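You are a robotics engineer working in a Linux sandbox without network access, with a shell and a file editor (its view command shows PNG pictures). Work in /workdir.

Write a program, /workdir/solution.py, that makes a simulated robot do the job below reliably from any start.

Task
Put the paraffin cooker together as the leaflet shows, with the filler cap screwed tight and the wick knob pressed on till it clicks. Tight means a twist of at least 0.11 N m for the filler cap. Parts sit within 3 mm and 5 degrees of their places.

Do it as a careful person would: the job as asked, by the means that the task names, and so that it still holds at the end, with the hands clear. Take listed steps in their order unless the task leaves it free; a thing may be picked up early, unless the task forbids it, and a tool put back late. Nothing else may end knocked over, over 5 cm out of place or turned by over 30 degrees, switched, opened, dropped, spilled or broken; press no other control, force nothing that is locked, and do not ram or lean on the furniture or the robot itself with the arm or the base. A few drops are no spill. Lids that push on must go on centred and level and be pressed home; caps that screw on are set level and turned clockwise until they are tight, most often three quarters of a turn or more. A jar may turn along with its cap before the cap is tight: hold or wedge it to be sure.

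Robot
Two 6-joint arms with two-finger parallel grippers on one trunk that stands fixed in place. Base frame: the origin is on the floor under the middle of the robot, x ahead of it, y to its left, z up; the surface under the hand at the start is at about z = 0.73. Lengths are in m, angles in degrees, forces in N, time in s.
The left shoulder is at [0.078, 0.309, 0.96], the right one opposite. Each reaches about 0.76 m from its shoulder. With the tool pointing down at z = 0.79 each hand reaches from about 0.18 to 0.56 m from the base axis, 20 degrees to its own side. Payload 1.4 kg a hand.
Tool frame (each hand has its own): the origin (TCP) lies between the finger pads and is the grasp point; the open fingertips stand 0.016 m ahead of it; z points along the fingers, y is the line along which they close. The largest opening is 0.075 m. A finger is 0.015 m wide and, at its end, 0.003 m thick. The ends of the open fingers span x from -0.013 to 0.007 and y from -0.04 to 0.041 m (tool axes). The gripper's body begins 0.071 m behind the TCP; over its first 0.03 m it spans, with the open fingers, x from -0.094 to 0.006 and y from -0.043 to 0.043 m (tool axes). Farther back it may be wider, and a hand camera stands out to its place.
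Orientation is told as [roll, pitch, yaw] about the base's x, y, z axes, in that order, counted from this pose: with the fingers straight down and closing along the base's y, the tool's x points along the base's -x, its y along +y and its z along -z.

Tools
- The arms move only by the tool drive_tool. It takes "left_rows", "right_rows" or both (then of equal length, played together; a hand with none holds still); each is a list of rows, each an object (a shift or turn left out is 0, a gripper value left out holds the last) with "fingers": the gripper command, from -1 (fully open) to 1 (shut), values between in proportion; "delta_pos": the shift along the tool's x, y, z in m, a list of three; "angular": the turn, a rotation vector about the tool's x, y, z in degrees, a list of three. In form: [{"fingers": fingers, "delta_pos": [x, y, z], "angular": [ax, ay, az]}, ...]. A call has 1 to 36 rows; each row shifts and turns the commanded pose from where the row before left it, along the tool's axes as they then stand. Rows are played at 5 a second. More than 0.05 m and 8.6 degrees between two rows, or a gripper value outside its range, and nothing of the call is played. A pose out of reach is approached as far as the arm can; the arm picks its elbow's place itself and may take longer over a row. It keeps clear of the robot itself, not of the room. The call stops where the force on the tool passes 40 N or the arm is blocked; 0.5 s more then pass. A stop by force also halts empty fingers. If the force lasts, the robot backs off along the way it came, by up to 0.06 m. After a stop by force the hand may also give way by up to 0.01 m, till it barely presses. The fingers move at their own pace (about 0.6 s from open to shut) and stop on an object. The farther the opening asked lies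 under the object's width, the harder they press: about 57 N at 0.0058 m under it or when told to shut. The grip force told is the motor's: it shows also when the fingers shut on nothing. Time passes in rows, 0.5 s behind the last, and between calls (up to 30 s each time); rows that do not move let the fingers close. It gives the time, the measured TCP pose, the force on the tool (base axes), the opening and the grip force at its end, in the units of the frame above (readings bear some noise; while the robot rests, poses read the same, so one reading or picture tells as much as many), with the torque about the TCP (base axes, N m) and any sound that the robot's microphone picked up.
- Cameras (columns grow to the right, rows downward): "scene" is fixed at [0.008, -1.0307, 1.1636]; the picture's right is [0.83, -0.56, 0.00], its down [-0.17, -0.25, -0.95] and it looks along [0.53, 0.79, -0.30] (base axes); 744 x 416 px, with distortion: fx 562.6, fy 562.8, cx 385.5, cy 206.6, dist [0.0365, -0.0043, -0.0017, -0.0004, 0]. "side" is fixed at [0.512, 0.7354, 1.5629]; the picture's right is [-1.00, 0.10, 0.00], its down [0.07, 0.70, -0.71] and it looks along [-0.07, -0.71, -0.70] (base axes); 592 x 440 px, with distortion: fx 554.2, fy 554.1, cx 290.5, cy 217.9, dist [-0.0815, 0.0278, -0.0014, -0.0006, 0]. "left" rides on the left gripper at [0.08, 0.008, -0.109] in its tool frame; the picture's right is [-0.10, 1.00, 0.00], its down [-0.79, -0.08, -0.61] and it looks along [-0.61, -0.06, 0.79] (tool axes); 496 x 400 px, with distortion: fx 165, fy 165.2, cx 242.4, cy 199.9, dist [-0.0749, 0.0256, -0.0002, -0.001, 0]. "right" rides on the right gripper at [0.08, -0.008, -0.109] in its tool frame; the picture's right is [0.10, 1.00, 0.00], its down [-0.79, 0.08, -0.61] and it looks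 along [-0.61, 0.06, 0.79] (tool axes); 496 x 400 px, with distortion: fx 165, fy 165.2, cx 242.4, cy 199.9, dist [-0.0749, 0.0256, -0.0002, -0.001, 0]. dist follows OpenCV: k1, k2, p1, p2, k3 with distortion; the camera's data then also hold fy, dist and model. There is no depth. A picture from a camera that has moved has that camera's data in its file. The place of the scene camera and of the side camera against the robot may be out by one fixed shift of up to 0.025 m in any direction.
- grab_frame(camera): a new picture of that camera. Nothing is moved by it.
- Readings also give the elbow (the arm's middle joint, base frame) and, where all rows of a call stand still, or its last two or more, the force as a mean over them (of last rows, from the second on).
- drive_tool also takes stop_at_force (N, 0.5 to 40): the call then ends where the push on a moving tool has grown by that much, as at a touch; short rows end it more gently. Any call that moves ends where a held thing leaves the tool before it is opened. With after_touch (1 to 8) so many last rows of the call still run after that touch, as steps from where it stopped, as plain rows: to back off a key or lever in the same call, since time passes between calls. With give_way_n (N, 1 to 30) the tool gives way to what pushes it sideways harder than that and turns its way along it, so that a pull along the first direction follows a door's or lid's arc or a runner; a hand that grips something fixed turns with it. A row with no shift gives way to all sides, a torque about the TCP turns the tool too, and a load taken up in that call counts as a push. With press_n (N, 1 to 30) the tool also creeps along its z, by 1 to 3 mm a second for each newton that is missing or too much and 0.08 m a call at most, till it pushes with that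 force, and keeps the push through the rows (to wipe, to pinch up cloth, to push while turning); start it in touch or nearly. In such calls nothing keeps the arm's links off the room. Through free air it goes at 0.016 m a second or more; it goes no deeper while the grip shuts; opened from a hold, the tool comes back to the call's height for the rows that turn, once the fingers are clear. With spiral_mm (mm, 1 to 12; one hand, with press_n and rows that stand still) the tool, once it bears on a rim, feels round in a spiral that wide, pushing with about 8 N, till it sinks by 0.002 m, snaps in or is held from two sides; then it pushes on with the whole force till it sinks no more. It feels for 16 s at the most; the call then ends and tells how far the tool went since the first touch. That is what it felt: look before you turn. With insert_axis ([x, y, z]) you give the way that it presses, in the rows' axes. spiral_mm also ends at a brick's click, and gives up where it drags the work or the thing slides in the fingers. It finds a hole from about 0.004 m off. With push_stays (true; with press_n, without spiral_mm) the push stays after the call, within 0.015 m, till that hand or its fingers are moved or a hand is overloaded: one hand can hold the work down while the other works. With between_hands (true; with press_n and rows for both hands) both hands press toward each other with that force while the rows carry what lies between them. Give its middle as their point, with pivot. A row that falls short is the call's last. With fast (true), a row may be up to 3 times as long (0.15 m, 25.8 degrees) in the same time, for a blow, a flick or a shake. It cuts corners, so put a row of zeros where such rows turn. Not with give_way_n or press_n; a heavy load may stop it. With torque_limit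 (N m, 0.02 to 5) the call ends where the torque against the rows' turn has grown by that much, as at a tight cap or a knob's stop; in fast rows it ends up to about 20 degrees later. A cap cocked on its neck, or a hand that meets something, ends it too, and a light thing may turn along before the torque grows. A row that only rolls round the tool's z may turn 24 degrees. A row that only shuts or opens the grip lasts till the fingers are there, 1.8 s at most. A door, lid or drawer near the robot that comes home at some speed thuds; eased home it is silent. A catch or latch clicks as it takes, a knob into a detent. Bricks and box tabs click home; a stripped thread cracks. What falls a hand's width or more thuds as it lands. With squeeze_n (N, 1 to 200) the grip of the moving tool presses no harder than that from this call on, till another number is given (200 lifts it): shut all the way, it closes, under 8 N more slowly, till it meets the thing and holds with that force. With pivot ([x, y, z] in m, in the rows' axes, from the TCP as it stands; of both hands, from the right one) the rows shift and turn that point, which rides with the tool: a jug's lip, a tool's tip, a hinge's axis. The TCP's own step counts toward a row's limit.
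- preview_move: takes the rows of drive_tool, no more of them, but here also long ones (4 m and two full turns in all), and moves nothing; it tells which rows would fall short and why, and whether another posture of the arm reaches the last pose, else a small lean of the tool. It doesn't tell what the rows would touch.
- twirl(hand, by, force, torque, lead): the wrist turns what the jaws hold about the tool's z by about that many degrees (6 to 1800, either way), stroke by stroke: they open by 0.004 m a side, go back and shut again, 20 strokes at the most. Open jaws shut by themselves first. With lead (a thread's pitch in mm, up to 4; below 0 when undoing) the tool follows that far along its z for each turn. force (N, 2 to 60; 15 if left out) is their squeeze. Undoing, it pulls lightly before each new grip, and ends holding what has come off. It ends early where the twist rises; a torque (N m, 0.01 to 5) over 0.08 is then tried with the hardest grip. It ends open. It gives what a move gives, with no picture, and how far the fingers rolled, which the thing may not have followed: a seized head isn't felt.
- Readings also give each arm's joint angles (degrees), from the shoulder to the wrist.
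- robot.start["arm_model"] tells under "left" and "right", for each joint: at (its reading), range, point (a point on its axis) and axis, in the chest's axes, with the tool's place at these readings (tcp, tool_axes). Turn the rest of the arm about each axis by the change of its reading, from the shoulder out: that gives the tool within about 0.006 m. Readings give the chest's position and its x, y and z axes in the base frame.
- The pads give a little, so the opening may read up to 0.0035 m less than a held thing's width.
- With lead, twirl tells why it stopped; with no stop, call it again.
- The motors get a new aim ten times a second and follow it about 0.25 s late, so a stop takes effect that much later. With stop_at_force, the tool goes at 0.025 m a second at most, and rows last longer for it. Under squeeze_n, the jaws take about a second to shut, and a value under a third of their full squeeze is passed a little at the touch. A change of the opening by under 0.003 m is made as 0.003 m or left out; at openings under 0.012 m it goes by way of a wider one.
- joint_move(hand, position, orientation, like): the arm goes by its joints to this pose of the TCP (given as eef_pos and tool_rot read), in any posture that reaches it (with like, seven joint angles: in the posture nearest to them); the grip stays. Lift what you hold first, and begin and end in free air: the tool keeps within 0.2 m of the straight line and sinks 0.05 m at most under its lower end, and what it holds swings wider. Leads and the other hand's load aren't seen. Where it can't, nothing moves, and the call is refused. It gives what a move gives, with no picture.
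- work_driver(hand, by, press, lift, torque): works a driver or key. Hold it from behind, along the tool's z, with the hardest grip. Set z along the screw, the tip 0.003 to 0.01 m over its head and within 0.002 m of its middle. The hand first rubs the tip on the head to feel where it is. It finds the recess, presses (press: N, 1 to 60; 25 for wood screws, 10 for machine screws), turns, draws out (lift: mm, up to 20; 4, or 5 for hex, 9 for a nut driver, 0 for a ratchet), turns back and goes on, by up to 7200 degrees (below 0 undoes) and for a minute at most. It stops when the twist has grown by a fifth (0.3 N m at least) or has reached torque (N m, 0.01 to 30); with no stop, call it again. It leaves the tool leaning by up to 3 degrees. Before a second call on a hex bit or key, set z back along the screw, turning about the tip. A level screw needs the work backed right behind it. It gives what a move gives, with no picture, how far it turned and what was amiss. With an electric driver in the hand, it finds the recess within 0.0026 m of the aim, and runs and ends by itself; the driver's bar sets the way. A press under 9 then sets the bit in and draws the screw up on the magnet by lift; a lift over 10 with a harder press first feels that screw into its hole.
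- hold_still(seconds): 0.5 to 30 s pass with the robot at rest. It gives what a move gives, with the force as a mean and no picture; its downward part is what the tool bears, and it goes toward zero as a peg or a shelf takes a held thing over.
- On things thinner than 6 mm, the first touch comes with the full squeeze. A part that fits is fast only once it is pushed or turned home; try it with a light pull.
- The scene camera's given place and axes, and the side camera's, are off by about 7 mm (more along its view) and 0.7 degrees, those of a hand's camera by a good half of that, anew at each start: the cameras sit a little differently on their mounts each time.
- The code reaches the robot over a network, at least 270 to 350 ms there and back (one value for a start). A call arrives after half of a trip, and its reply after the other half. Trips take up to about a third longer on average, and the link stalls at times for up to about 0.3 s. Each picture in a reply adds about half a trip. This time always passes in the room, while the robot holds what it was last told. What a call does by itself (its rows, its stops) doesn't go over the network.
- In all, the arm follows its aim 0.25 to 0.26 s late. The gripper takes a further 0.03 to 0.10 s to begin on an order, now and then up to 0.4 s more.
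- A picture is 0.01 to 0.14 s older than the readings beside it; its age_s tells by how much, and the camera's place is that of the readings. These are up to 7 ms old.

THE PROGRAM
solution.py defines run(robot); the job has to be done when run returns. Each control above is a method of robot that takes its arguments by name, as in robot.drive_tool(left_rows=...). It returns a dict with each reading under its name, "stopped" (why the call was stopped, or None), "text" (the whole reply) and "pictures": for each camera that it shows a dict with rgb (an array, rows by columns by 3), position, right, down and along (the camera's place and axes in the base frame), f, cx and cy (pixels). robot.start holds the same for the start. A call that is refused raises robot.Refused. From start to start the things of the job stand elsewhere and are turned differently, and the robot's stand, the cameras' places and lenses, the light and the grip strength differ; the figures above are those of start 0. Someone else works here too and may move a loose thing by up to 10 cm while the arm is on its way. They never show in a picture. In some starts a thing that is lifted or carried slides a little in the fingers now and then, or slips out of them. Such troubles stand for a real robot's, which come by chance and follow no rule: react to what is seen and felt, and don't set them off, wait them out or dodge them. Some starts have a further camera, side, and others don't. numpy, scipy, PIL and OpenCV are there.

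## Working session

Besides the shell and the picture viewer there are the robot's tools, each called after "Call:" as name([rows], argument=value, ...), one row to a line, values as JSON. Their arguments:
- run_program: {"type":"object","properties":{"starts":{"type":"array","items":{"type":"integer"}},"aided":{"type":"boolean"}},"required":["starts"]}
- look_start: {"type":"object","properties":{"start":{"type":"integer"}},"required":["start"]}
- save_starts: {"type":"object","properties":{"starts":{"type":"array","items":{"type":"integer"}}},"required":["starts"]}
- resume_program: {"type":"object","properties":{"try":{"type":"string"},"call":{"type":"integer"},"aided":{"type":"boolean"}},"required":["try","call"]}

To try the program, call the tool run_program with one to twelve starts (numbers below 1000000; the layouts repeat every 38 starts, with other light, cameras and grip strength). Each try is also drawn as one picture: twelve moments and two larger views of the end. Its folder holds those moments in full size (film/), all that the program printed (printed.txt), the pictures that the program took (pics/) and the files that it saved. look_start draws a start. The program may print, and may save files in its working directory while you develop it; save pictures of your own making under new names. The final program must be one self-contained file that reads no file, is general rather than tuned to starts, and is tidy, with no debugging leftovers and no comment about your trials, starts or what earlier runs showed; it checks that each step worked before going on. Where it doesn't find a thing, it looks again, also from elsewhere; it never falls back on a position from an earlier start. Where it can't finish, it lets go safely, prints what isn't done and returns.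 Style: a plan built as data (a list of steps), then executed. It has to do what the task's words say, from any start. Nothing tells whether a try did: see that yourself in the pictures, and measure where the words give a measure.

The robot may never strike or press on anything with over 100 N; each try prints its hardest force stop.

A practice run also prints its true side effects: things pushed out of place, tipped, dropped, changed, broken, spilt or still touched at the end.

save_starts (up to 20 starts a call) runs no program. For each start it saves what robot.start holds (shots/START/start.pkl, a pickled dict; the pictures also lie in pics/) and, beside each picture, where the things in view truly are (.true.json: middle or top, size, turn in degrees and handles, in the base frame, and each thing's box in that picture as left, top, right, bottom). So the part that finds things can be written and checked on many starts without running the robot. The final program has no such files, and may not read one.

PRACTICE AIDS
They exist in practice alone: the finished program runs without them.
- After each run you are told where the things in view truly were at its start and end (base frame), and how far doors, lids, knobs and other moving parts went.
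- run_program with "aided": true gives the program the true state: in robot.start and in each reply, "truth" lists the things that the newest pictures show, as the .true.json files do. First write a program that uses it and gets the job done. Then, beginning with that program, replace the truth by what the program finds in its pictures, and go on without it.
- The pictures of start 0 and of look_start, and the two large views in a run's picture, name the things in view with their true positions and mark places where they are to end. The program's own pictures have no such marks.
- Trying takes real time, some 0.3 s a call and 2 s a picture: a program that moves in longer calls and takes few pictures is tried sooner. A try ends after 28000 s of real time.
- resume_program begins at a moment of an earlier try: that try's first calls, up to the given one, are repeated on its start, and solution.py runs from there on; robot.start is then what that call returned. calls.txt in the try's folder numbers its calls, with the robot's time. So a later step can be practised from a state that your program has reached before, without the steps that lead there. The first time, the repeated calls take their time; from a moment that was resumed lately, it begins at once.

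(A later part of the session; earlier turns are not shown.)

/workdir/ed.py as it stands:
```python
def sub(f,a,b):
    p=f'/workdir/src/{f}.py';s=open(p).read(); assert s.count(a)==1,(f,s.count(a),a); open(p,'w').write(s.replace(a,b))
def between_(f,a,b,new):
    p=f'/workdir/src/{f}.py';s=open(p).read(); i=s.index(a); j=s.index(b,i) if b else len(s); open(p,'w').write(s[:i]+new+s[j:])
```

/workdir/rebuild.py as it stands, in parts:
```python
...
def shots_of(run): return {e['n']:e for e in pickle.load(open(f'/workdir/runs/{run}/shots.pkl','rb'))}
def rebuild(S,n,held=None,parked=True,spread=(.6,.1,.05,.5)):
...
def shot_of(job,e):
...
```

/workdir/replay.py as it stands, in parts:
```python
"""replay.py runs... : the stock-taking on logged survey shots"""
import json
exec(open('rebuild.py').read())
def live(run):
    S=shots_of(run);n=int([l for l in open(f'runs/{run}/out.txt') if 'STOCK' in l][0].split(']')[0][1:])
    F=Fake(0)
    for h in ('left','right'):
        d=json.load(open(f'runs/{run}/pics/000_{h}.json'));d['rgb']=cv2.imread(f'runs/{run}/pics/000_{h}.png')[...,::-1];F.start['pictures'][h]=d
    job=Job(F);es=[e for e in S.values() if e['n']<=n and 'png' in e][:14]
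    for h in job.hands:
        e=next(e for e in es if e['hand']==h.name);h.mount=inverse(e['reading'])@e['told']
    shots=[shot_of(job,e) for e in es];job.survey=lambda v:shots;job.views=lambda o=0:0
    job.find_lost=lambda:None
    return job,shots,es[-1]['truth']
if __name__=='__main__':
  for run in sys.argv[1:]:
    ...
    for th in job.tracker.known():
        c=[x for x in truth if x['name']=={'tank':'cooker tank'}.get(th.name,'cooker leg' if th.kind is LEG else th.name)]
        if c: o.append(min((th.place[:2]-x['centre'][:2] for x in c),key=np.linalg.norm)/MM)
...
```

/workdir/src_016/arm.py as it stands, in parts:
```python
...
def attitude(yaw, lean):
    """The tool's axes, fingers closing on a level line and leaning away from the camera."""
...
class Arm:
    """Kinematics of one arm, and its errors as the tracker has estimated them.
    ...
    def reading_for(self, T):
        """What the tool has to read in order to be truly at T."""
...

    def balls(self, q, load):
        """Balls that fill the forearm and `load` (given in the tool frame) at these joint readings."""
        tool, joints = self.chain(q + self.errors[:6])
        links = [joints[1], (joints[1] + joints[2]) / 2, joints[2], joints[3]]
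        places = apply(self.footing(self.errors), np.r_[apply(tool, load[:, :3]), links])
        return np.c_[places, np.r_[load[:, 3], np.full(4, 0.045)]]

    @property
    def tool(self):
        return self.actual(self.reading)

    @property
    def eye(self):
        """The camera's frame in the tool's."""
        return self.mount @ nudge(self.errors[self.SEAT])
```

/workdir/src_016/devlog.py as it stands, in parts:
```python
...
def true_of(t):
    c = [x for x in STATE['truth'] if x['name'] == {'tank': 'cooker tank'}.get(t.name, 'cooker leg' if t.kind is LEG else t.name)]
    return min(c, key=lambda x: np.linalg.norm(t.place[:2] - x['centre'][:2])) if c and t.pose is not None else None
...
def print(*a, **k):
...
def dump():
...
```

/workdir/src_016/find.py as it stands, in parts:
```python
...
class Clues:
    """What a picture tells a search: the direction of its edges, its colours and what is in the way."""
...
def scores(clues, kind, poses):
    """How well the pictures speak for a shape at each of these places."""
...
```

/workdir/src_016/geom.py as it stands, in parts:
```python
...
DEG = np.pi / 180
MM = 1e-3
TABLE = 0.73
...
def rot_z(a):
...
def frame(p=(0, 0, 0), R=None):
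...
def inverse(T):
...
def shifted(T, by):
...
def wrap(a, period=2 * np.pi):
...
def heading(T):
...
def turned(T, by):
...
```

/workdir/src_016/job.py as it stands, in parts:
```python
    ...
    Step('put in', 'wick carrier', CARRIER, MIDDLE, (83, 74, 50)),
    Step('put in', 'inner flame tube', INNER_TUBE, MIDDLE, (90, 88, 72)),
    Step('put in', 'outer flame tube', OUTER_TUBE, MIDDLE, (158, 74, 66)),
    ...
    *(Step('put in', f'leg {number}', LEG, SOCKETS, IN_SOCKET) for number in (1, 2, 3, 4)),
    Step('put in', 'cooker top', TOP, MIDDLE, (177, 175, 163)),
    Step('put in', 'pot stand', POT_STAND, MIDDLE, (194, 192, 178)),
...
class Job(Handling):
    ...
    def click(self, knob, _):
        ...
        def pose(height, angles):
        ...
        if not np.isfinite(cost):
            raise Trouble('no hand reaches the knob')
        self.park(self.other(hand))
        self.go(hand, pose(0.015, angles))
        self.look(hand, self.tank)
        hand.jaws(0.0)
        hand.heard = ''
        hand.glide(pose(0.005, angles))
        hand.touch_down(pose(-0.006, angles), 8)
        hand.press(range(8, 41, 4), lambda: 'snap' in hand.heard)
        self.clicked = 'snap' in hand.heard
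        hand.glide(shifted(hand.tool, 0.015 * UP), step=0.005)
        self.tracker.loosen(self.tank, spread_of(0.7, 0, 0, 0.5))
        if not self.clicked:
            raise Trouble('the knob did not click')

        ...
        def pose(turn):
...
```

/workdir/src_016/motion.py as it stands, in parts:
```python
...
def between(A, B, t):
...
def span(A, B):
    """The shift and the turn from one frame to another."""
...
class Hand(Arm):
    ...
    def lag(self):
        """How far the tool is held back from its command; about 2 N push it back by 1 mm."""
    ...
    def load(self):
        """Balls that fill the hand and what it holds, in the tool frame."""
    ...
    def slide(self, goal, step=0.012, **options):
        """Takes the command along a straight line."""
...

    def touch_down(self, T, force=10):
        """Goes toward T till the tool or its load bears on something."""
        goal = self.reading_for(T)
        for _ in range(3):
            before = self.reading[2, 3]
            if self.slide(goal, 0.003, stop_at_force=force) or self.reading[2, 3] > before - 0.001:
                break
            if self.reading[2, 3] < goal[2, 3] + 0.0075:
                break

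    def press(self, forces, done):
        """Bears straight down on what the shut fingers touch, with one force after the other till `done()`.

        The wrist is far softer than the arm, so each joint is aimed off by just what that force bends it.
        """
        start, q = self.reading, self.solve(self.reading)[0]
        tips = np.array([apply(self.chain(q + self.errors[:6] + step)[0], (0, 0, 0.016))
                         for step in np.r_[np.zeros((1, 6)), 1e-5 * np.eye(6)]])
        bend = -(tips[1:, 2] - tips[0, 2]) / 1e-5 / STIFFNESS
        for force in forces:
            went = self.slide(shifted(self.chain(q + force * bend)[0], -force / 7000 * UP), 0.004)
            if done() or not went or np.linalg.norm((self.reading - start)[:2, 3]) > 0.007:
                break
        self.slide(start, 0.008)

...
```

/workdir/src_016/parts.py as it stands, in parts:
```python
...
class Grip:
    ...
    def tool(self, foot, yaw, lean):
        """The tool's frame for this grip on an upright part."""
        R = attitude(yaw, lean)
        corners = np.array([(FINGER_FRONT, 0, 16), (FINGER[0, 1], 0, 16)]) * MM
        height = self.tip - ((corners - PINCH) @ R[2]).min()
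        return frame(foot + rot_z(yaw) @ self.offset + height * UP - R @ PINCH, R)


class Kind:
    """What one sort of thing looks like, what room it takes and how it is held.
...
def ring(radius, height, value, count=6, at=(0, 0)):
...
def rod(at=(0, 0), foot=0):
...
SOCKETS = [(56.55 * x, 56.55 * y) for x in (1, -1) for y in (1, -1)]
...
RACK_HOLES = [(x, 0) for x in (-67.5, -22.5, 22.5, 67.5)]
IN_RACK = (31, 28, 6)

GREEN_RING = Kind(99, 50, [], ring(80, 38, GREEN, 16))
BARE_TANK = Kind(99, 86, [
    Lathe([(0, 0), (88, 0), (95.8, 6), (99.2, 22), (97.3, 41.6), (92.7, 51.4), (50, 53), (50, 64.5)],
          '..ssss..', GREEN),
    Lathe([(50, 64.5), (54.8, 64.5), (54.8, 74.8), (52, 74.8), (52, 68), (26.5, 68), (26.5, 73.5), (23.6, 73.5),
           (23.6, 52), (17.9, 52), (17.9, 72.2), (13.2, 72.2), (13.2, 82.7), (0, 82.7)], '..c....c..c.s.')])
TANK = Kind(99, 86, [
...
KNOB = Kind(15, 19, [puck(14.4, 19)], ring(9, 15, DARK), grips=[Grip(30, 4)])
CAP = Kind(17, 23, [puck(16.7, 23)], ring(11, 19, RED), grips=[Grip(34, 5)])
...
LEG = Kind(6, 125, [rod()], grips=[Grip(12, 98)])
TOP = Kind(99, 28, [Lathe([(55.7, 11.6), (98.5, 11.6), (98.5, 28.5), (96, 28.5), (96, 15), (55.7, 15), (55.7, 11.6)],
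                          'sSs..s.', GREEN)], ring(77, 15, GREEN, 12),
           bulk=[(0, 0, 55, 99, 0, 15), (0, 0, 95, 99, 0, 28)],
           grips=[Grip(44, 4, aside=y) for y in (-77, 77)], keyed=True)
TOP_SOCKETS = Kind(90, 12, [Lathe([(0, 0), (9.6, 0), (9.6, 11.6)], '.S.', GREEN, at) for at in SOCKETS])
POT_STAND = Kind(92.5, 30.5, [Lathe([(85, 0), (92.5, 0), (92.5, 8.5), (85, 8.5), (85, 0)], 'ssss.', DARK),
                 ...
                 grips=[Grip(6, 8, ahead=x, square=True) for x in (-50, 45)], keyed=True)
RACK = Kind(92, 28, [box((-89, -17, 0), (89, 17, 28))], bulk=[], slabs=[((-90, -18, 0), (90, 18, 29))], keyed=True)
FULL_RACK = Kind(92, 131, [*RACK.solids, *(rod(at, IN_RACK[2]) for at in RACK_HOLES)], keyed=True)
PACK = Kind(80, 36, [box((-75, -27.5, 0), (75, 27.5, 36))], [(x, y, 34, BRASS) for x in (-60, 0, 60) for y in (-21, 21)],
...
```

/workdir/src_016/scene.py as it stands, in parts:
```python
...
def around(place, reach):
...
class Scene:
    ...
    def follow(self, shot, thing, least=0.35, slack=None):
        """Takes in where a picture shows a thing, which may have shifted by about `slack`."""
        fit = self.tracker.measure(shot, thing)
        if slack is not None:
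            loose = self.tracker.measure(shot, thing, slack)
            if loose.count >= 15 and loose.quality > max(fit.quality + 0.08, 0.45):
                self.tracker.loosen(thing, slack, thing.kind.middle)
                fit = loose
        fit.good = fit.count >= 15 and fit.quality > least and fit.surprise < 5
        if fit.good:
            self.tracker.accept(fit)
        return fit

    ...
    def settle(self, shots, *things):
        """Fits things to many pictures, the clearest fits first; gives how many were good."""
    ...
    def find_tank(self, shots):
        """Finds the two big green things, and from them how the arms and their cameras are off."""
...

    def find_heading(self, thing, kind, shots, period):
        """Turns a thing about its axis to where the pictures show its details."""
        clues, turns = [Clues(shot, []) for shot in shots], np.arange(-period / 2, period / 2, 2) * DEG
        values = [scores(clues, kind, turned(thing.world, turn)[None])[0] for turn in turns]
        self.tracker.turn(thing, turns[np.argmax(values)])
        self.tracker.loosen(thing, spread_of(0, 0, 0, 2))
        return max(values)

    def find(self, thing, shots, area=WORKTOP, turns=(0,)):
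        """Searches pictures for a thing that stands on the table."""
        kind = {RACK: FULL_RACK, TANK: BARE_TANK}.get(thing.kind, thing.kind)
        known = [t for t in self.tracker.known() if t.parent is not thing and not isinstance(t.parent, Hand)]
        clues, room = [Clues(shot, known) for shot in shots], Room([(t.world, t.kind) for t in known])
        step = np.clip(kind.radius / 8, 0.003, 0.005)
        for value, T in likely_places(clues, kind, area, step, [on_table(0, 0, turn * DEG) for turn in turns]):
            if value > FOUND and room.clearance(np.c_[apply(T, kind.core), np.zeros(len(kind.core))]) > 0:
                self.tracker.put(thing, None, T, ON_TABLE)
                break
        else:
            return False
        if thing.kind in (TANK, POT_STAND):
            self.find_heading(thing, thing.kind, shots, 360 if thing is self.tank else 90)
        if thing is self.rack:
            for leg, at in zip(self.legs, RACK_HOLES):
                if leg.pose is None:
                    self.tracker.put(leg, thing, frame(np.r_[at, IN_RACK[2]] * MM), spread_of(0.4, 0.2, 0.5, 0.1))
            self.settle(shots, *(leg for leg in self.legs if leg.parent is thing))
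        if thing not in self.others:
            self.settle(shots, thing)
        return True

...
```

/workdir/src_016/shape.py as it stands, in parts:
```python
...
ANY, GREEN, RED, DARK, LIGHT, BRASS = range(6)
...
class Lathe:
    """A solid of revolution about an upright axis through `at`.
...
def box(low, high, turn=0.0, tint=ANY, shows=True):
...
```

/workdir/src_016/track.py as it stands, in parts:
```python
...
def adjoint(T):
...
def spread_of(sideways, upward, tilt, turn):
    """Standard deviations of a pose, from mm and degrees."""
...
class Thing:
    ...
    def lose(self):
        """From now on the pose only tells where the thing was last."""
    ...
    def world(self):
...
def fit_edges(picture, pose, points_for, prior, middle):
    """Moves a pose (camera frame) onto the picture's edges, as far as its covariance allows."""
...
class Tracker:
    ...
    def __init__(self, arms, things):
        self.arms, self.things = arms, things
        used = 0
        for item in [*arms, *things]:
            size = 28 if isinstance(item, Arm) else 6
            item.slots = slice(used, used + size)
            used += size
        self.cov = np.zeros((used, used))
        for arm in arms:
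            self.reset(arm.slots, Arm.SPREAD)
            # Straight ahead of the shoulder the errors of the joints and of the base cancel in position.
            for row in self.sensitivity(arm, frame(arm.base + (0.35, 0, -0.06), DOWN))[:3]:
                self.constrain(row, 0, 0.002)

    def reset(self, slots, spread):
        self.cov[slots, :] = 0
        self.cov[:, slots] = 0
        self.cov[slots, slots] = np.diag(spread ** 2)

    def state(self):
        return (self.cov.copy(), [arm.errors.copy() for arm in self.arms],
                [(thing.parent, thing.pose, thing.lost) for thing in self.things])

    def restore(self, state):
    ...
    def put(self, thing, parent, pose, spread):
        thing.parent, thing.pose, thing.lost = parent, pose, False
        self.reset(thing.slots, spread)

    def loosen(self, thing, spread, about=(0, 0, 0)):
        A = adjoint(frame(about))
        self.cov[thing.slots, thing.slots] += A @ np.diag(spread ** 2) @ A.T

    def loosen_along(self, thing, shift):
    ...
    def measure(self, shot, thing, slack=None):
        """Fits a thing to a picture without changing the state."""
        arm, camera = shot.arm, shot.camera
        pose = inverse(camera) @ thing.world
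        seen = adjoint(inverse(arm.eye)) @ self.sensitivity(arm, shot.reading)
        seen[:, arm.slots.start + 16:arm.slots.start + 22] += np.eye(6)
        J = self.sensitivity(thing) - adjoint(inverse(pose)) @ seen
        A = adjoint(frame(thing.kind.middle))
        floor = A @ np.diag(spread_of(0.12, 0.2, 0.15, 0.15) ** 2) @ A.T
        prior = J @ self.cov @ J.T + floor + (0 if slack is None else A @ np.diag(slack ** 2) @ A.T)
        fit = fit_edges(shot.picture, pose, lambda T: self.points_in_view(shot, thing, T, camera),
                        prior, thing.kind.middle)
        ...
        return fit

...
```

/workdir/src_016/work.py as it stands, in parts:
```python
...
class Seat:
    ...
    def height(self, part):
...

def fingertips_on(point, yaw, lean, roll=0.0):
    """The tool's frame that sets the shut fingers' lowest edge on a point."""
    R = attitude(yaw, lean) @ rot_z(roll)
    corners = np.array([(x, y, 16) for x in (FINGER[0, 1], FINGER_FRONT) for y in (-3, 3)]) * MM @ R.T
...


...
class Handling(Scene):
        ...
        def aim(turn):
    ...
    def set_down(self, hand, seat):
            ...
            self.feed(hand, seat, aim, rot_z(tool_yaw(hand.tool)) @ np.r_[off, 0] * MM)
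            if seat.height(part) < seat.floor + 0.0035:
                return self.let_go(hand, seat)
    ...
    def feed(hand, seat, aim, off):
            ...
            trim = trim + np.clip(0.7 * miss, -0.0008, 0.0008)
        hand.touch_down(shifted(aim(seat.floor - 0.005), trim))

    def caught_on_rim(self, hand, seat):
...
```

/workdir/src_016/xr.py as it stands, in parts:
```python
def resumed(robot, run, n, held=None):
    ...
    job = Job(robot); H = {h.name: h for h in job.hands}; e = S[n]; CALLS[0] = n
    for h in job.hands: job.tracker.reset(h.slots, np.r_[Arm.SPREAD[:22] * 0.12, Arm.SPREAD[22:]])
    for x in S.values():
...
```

```bash
cd /workdir; cat > e1.py <<'E'
from ed import *
between_('motion','    def touch_down(','    def press(','''    def touch_down(self, T, give=0.0035):
        """Goes toward T in short steps till something holds the tool back by `give`; tells whether it got there.

        The wrist is too soft for a stop by force, which would bend it far aside.
        """
        start, goal = self.command, self.reading_for(T)
        count = int(span(start, goal)[0] / 0.004) + 1
        return all(self.slide(between(start, goal, t), 0.003) and self.lag[2] < give
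                   for t in np.arange(1, count + 1) / count)

''')
sub('job','hand.touch_down(pose(-0.006, angles), 8)','hand.touch_down(pose(-0.006, angles))')
sub('work','''        hand.touch_down(shifted(aim(seat.floor - 0.005), trim))
''','''        bottom = seat.floor - 0.005
        if hand.touch_down(shifted(aim(max(seat.mouth - 0.007, bottom)), trim)):
            hand.touch_down(shifted(aim(bottom), trim), 0.006)
''')
sub('work','if seat.height(part) < seat.floor + 0.0035:','if seat.height(part) < max(seat.floor + 0.0035, seat.mouth - 0.01):')
sub('work','''def fingertips_on(point, yaw, lean, roll=0.0):''','def fingertips_on(point, yaw, lean):')
sub('work','R = attitude(yaw, lean) @ rot_z(roll)','R = attitude(yaw, lean)')
# level spreads
sub('track','''    @property
    def place(self):
        return self.world[:3, 3]
''','''    @property
    def place(self):
        return self.world[:3, 3]

    def doubt(self, spread, about):
        """The covariance in the thing's frame for a spread in level axes through one of its points."""
        A = adjoint(frame(about, self.world[:3, :3].T))
        return A @ np.diag(spread ** 2) @ A.T
''')
sub('track','''        self.reset(thing.slots, spread)

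    def loosen(self, thing, spread, about=(0, 0, 0)):
        A = adjoint(frame(about))
        self.cov[thing.slots, thing.slots] += A @ np.diag(spread ** 2) @ A.T
''','''        self.cov[thing.slots, :] = self.cov[:, thing.slots] = 0
        self.loosen(thing, spread)

    def loosen(self, thing, spread, about=(0, 0, 0)):
        self.cov[thing.slots, thing.slots] += thing.doubt(spread, about)
''')
sub('track','''            self.reset(arm.slots, Arm.SPREAD)
''','''            self.cov[arm.slots, arm.slots] = np.diag(Arm.SPREAD ** 2)
''')
between_('track','    def reset(','    def state(','')
between_('track','        A = adjoint(frame(thing.kind.middle))','        fit = fit_edges(shot.picture, pose, lambda T: self.points','''        floor = thing.doubt(spread_of(0.12, 0.2, 0.15, 0.15), thing.kind.middle)
        prior = J @ self.cov @ J.T + floor + (0 if slack is None else thing.doubt(slack, thing.kind.middle))
''')
sub('xr','job.tracker.reset(h.slots, np.r_[Arm.SPREAD[:22] * 0.12, Arm.SPREAD[22:]])','job.tracker.cov[h.slots, h.slots] = np.diag(np.r_[Arm.SPREAD[:22] * 0.12, Arm.SPREAD[22:]] ** 2)')
sub('scene','''            if loose.count >= 15 and loose.quality > max(fit.quality + 0.08, 0.45):
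                self.tracker.loosen(thing, slack, thing.kind.middle)
''','''            if loose.count >= 15 and loose.quality > max(fit.quality + (0.08 if fit.surprise < 5 else -0.05), 0.45):
                moved = self.rack if thing.parent is self.rack else thing
                self.tracker.loosen(moved, slack, moved.kind.middle)
''')
sub('parts','''RACK = Kind(92, 28, [box((-89, -17, 0), (89, 17, 28))], bulk=[], slabs=[((-90, -18, 0), (90, 18, 29))], keyed=True)
''','''RACK = Kind(92, 28, [box((-89, -17, 0), (89, 17, 28)),
                     *(Lathe([(7.5, 28), (6.4, 28), (6.4, 20)], '.c.', ANY, at) for at in RACK_HOLES)],
            bulk=[], slabs=[((-90, -18, 0), (90, 18, 29))], keyed=True)
''')
E
python3 e1.py; cat > t42.py <<'E'
"""rack at stock-taking: error of legs, over runs"""
exec(open('replay.py').read().split("if __name__")[0])
import glob,os
for run in sys.argv[1:]:
    S=shots_of(run);n=int([l for l in open(f'runs/{run}/out.txt') if 'STOCK' in l][0].split(']')[0][1:])
    n=max(k for k in S if k<=n);job,hand,T=rebuild(S,n)
    shots=[shot_of(job,e) for e in S.values() if e['n']<=n and 'png' in e]
    truth=[x for e in S.values() if e['n']<=n for x in e['truth'] if x['name']=='cooker leg'][-4:]
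    def err(): return np.array([min((l.place[:2]-x['centre'][:2] for x in truth),key=np.linalg.norm)/MM for l in job.legs]).round().astype(int).tolist()
    old=err()
    for l in job.legs: l.pose=None;l.lost=True;l.parent=None
    job.rack.lost=True;job.rack.pose=None
    t=time.time();r=job.find(job.rack,shots)
    print(run,old,r and err(),round(time.time()-t),flush=True)
E
export OMP_NUM_THREADS=1; python3 t42.py $(ls runs | grep -E "^(013|017)")
```

```text
013_start42 [[-7, 12], [-7, 13], [-7, 14], [-7, 14]] False 6
013_start43 [[-2, 0], [-2, 0], [-2, 0], [-2, 0]] False 5
013_start48 [[-3, 4], [-3, 4], [-3, 5], [-3, 5]] False 5
013_start52 [[-2, -13], [-2, -9], [-3, -4], [-3, 0]] [[4, -3], [4, -4], [4, -5], [4, -5]] 5
013_start53 [[-3, 1], [-3, 1], [-3, 1], [-3, 1]] [[-3, 1], [-3, 1], [-3, 1], [-3, 1]] 10
013_start55 [[-7, 5], [-7, 5], [-7, 6], [-7, 6]] [[-4, 2], [-4, 1], [-4, 0], [-4, -1]] 5
013_start60 [[-4, 1], [-4, 1], [-4, 1], [-4, 1]] [[0, -3], [0, -4], [0, -5], [0, -6]] 5
013_start61 [[-5, -13], [-5, -11], [-5, -8], [-5, -5]] [[-15, -7], [-15, -10], [-15, -11], [-15, -13]] 6
013_start63 [[-2, 5], [-2, 5], [-2, 5], [-2, 5]] False 5
013_start65 [[12, -4], [12, -5], [12, -5], [12, -6]] False 4
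013_start72 [[-3, 3], [-3, 3], [-3, 3], [-3, 4]] False 6
013_start75 [[-6, -1], [-6, -1], [-6, 0], [-6, 0]] False 5
017_start100 [[0, 3], [0, 3], [0, 3], [0, 3]] False 5
017_start101 [[1, 0], [1, 0], [1, 1], [1, 1]] False 5
017_start107 [[0, 2], [0, 2], [0, 2], [0, 2]] [[-4, 2], [-4, 2], [-5, 2], [-5, 2]] 6
017_start43 [[2, 2], [2, 2], [2, 2], [2, 2]] False 5
017_start48 [[0, 1], [0, 1], [0, 2], [0, 2]] False 6
017_start52 [[-2, -10], [-2, -7], [-2, -3], [-2, 0]] [[5, -3], [5, -4], [4, -5], [4, -6]] 6
017_start60 [[-1, 4], [-1, 4], [-1, 5], [-1, 5]] [[0, -3], [0, -4], [0, -5], [0, -6]] 6
017_start61 [[-6, -9], [-6, -4], [-6, -2], [-6, 1]] False 5
017_start65 [[5, 0], [5, 0], [5, 0], [5, -1]] False 5
017_start83 [[0, 2], [0, 2], [0, 2], [0, 2]] False 5
```

```bash
cd /workdir; cat > e2.py <<'E'
from ed import *
between_('parts','RACK = Kind(92, 28','PACK = ','''RACK_BLOCK = box((-89, -17, 0), (89, 17, 28))
RACK = Kind(92, 28, [RACK_BLOCK, *(Lathe([(7.5, 28), (6.4, 28), (6.4, 20)], '.c.', ANY, at) for at in RACK_HOLES)],
            bulk=[], slabs=[((-90, -18, 0), (90, 18, 29))], keyed=True)
FULL_RACK = Kind(92, 131, [RACK_BLOCK, *(rod(at, IN_RACK[2]) for at in RACK_HOLES)], keyed=True)
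''')
between_('scene','        if thing is self.rack:\n            for leg, at','        if thing not in self.others:','''        if thing is self.rack and self.legs[0].pose is None:
            thing.kind = FULL_RACK
            self.settle(shots, thing)
            thing.kind = RACK
            for leg, at in zip(self.legs, RACK_HOLES):
                self.tracker.put(leg, thing, frame(np.r_[at, IN_RACK[2]] * MM), spread_of(0.4, 0.2, 0.5, 0.1))
            return True
''')
E
python3 e2.py; export OMP_NUM_THREADS=1; R=($(ls runs | grep -E "^(013|017)")); python3 t42.py ${R[@]:0:11} > /tmp/a.txt & python3 t42.py ${R[@]:11} > /tmp/b.txt; wait; cat /tmp/a.txt /tmp/b.txt | tr -d ' '
```

```text
013_start42[[-7,12],[-7,13],[-7,14],[-7,14]]False5
013_start43[[-2,0],[-2,0],[-2,0],[-2,0]]False5
013_start48[[-3,4],[-3,4],[-3,5],[-3,5]]False4
013_start52[[-2,-13],[-2,-9],[-3,-4],[-3,0]][[4,-2],[4,-3],[3,-3],[3,-4]]5
013_start53[[-3,1],[-3,1],[-3,1],[-3,1]][[-4,0],[-4,0],[-4,0],[-4,0]]13
013_start55[[-7,5],[-7,5],[-7,6],[-7,6]][[-6,-1],[-6,-2],[-6,-2],[-6,-2]]5
013_start60[[-4,1],[-4,1],[-4,1],[-4,1]][[-4,-5],[-4,-6],[-4,-7],[-4,-8]]6
013_start61[[-5,-13],[-5,-11],[-5,-8],[-5,-5]][[-3,-3],[-3,-4],[-3,-5],[-3,-6]]7
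013_start63[[-2,5],[-2,5],[-2,5],[-2,5]][[-6,1],[-6,1],[-6,2],[-6,2]]7
013_start65[[12,-4],[12,-5],[12,-5],[12,-6]]False5
013_start72[[-3,3],[-3,3],[-3,3],[-3,4]]False4
013_start75[[-6,-1],[-6,-1],[-6,0],[-6,0]]False7
017_start100[[0,3],[0,3],[0,3],[0,3]]False8
017_start101[[1,0],[1,0],[1,1],[1,1]][[-4,-1],[-4,0],[-4,1],[-4,1]]7
017_start107[[0,2],[0,2],[0,2],[0,2]][[-4,1],[-4,1],[-4,1],[-4,2]]4
017_start43[[2,2],[2,2],[2,2],[2,2]]False5
017_start48[[0,1],[0,1],[0,2],[0,2]][[4,1],[4,0],[4,0],[4,-1]]6
017_start52[[-2,-10],[-2,-7],[-2,-3],[-2,0]][[4,-2],[4,-2],[4,-3],[4,-4]]7
017_start60[[-1,4],[-1,4],[-1,5],[-1,5]][[-4,-5],[-4,-6],[-4,-7],[-4,-8]]7
017_start61[[-6,-9],[-6,-4],[-6,-2],[-6,1]][[-1,-2],[-1,-3],[-1,-4],[-1,-5]]6
017_start65[[5,0],[5,0],[5,0],[5,-1]]False5
017_start83[[0,2],[0,2],[0,2],[0,2]][[-3,-5],[-3,-5],[-3,-6],[-3,-7]]6
```

```bash
cd /workdir; export OMP_NUM_THREADS=1; grep -c "LOOK FOR leg rack" runs/017*/out.txt | tr '\n' ' '; cat > t42.py <<'E'
"""rack at stock-taking: error of legs, over runs"""
exec(open('replay.py').read().split("if __name__")[0])
import os
_lp=likely_places
def likely_places(c,k,*a):
    r=_lp(c,k,*a)
    if k is FULL_RACK: print('  scores',[(round(float(v),2),(T[:2,3]/MM).round().tolist()) for v,T in r[:3]],end='')
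    return r
for run in sys.argv[1:]:
    job,shots,_=live(run);S=shots_of(run)
    if os.path.exists(f'v/st_{run}.pkl'):
        st=pickle.load(open(f'v/st_{run}.pkl','rb'));job.tracker.restore(st)
    else:
        job.find_tank(shots)
        for leaflet in job.others[1:]: job.find(leaflet, shots, (0.5, 1.0, -0.4, 1.0))
        pickle.dump(job.tracker.state(),open(f'v/st_{run}.pkl','wb'))
    truth=[x for e in S.values() if e['n']<=30 for x in e['truth'] if x['name']=='cooker leg'][-4:]
    def err(): return np.array([min((l.place[:2]-x['centre'][:2] for x in truth),key=np.linalg.norm)/MM for l in job.legs]).round().astype(int).tolist()
    t=time.time();r=job.find(job.rack,shots)
    print(run,r and err(),round(time.time()-t),flush=True)
E
R=($(ls runs | grep -E "^(017)")); python3 t42.py ${R[@]:0:5} > /tmp/a.txt & python3 t42.py ${R[@]:5} > /tmp/b.txt; wait; cat /tmp/a.txt /tmp/b.txt | tr -d ' '
```

```text
runs/017_start100/out.txt:0 runs/017_start101/out.txt:0 runs/017_start107/out.txt:0 runs/017_start43/out.txt:0 runs/017_start48/out.txt:0 runs/017_start52/out.txt:0 runs/017_start60/out.txt:0 runs/017_start61/out.txt:1 runs/017_start65/out.txt:0 runs/017_start83/out.txt:0 scores[(0.4,[525.0,335.0]),(0.21,[615.0,335.0]),(0.17,[300.0,-505.0])]017_start100[[0,2],[0,2],[0,2],[0,2]]6
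scores[(0.37,[480.0,235.0]),(0.25,[435.0,235.0]),(0.21,[530.0,235.0])]017_start101[[1,1],[1,1],[1,1],[1,1]]7
scores[(0.41,[525.0,240.0]),(0.23,[615.0,240.0]),(0.17,[810.0,-345.0])]017_start107[[-1,3],[-1,3],[-1,3],[-1,3]]4
scores[(0.37,[530.0,235.0]),(0.18,[620.0,235.0]),(0.16,[745.0,-365.0])]017_start43[[1,1],[1,1],[1,1],[1,1]]4
scores[(0.37,[525.0,290.0]),(0.19,[615.0,290.0]),(0.15,[185.0,-525.0])]017_start48[[-2,5],[-2,5],[-2,5],[-2,5]]6
scores[(0.45,[575.0,285.0]),(0.33,[620.0,285.0]),(0.19,[520.0,285.0])]017_start52[[-1,2],[-1,2],[-1,2],[-1,2]]6
scores[(0.43,[525.0,385.0]),(0.23,[620.0,390.0]),(0.21,[435.0,385.0])]017_start60[[-3,1],[-3,1],[-3,1],[-3,1]]4
scores[(0.48,[525.0,285.0]),(0.22,[615.0,285.0]),(0.18,[435.0,285.0])]017_start61[[-2,1],[-2,1],[-2,1],[-2,1]]7
scores[(0.43,[535.0,385.0]),(0.26,[490.0,385.0]),(0.18,[625.0,385.0])]017_start65[[5,-1],[5,-2],[5,-2],[5,-2]]4
scores[(0.42,[525.0,385.0]),(0.18,[435.0,385.0]),(0.15,[780.0,230.0])]017_start83[[-3,0],[-3,0],[-3,1],[-3,1]]4
```

```bash
cd /workdir; cat > e3.py <<'E'
from ed import *
sub('parts','''GREEN_RING = Kind(99, 50, [], ring(80, 38, GREEN, 16))
BARE_TANK = Kind(99, 86, [
    Lathe([(0, 0), (88, 0), (95.8, 6), (99.2, 22), (97.3, 41.6), (92.7, 51.4), (50, 53), (50, 64.5)],
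          '..ssss..', GREEN),
''','''GREEN_RING = Kind(99, 50, [], ring(80, 38, GREEN, 16))
TANK_BODY = Kind(99, 53, [Lathe([(0, 0), (88, 0), (95.8, 6), (99.2, 22), (97.3, 41.6), (92.7, 51.4), (50, 53),
                                 (50, 64.5)], '..ssss..', GREEN)], ring(88, 45, GREEN, 16))
BARE_TANK = Kind(99, 86, [
    *TANK_BODY.solids,
''')
sub('scene','TANK: BARE_TANK}','TANK: TANK_BODY}')
between_('scene','    def find_heading(','    def find(','''    def find_heading(self, thing, kind, shots, period):
        """Turns a thing about its axis to where the pictures show its details and the parts on it."""
        clues, turns = [Clues(shot, []) for shot in shots], np.arange(-period / 2, period / 2, 2) * DEG
        shapes = [(kind, np.eye(4)), *((part.kind, part.pose) for part in self.parts
                                       if part.parent is thing and part.kind in (KNOB, CAP))]
        values = [sum(scores(clues, shape, (turned(thing.world, turn) @ pose)[None])[0] for shape, pose in shapes)
                  for turn in turns]
        self.tracker.turn(thing, turns[np.argmax(values)])
        self.tracker.loosen(thing, spread_of(0, 0, 0, 2))
        return max(values)

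''')
sub('parts',"'.S.', GREEN, at) for at in SOCKETS])","'.S.', DARK, at) for at in SOCKETS])\nTOP_ASIDE = Kind(99, 28, [*TOP_SOCKETS.solids, Lathe([(0, 11.6), (98.5, 11.6), (98.5, 28.5), (0, 28.5)], '.Ss.', DARK)])")
E
python3 e3.py; cat >> rebuild.py <<'E'
def family(job):
    for h in job.hands: h.errors[22:]=0; job.tracker.cov[h.slots,h.slots]=np.diag(np.r_[Arm.SPREAD[:22]*.1,Arm.SPREAD[22:]]**2)
    for t in job.parts:
        if t.lost or isinstance(t.parent,Hand): continue
        if t.place[2]>TABLE+.03: job.tracker.put(t,job.tank,inverse(job.tank.world)@t.world,spread_of(.5,.5,.3,.5))
        elif t.kind is LEG and t.place[2]>TABLE+.003: job.tracker.put(t,job.rack,inverse(job.rack.world)@t.world,spread_of(.5,.5,.3,.5))
E
cat > t43.py <<'E'
exec(open('rebuild.py').read())
_lp=likely_places
def likely_places(c,k,*a):
    r=_lp(c,k,*a); print('  scores',[(round(float(v),2),(T[:2,3]/MM).round().tolist()) for v,T in r[:2]],end=''); return r
for run,n,held,lo,hi in (('017_start83',221,'inner flame tube',224,232),('017_start83',400,None,406,413),('017_start107',218,'inner flame tube',227,235),('017_start107',349,'leg 1',400,408)):
    S=shots_of(run);job,hand,T=rebuild(S,n,held);family(job);last=job.tank.place;job.tank.lose()
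    es=[e for e in S.values() if lo<e['n']<=hi];shots=[shot_of(job,e) for e in es]
    r=job.find(job.tank,shots,around(last,.16));x=[x for e in es for x in e['truth'] if 'tank' in x['name']][-1]
    print(run,len(shots),r,(job.tank.place[:2]-x['centre'][:2])/MM,wrap(heading(job.tank.world)/DEG-x['yaw']-90,360))
E
cat > t44.py <<'E'
"""the side views of the held top"""
exec(open('rebuild.py').read())
import re
for run in sys.argv[1:]:
    S=shots_of(run);L=open(f'runs/{run}/out.txt').read().split('== put in cooker top')
    if len(L)<2: continue
    L=L[1].split('== put in pot')[0].split('PRINT')[0];h=re.findall(r'take cooker top (\w+)',L)
    if not h: continue
    looks=[(int(n),w) for n,w in re.findall(r'look (\d+) (\w+)',L.split('set_down tank')[-1])]
    o=[]
    for n,w in looks:
        if w==h[0] or 'cooker top' not in S[n]['things']: continue
        job,hand,T=rebuild(S,n);family(job);top=job.top;e=S[n];own=max(k for k,v in looks if v==h[0] and k<n)
        x={t['name']:t for t in e['truth']}
        if 'cooker top' not in x: continue
        W=e['things']['cooker top'];job.tracker.put(top,None,frame(W[:3,3],rot_z(heading(W))),spread_of(1.5,1.5,.7,.5));shot=shot_of(job,e);hand.errors=e['errors'].copy()
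        v=job.find_heading(top,TOP_SOCKETS,[shot],90);top.kind=TOP_ASIDE;f=job.follow(shot,top);top.kind=TOP
        tank=x.get('cooker tank')
        o.append(f"{v:.2f}/{f.quality:.2f}/{wrap((heading(top.world)-heading(job.tank.world))/DEG-x['cooker top']['yaw']+tank['yaw'],90):.0f}({wrap((heading(W)-heading(job.tank.world))/DEG-x['cooker top']['yaw']+tank['yaw'],90):.0f})")
    print(run,*o,flush=True)
E
export OMP_NUM_THREADS=1; python3 t43.py > /tmp/a.txt 2>&1 & python3 t44.py $(ls runs | grep -E "^(010|011|012|013|017)") 2>&1 | tail -30; wait; cat /tmp/a.txt
```

```text
010_start2 0.40/0.60/2(1)
010_start36
010_start6
010_start7
010_start8
Traceback (most recent call last):
  File "/workdir/t44.py", line 5, in <module>
    S=shots_of(run);L=open(f'runs/{run}/out.txt').read().split('== put in cooker top')
  File "<string>", line 11, in shots_of
FileNotFoundError: [Errno 2] No such file or directory: '/workdir/runs/011_start34/shots.pkl'
  scores [(0.45, [450.0, -4.0]), (0.08, [510.0, 131.0])]017_start83 3 True [ 1.73 -0.16] 0.30529960817503365
  scores [(0.26, [446.0, -19.0]), (0.08, [501.0, 146.0])]017_start83 2 False [ 6.96 16.39] 81.43638635643731
  scores [(0.39, [482.0, -134.0]), (0.07, [502.0, 16.0])]017_start107 3 True [ 1.29 -0.58] -0.33328251951246557
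  scores [(0.29, [482.0, -166.0]), (0.29, [522.0, 89.0])]017_start107 3 True [ 1.54 -1.03] 0.2832085408954015
```

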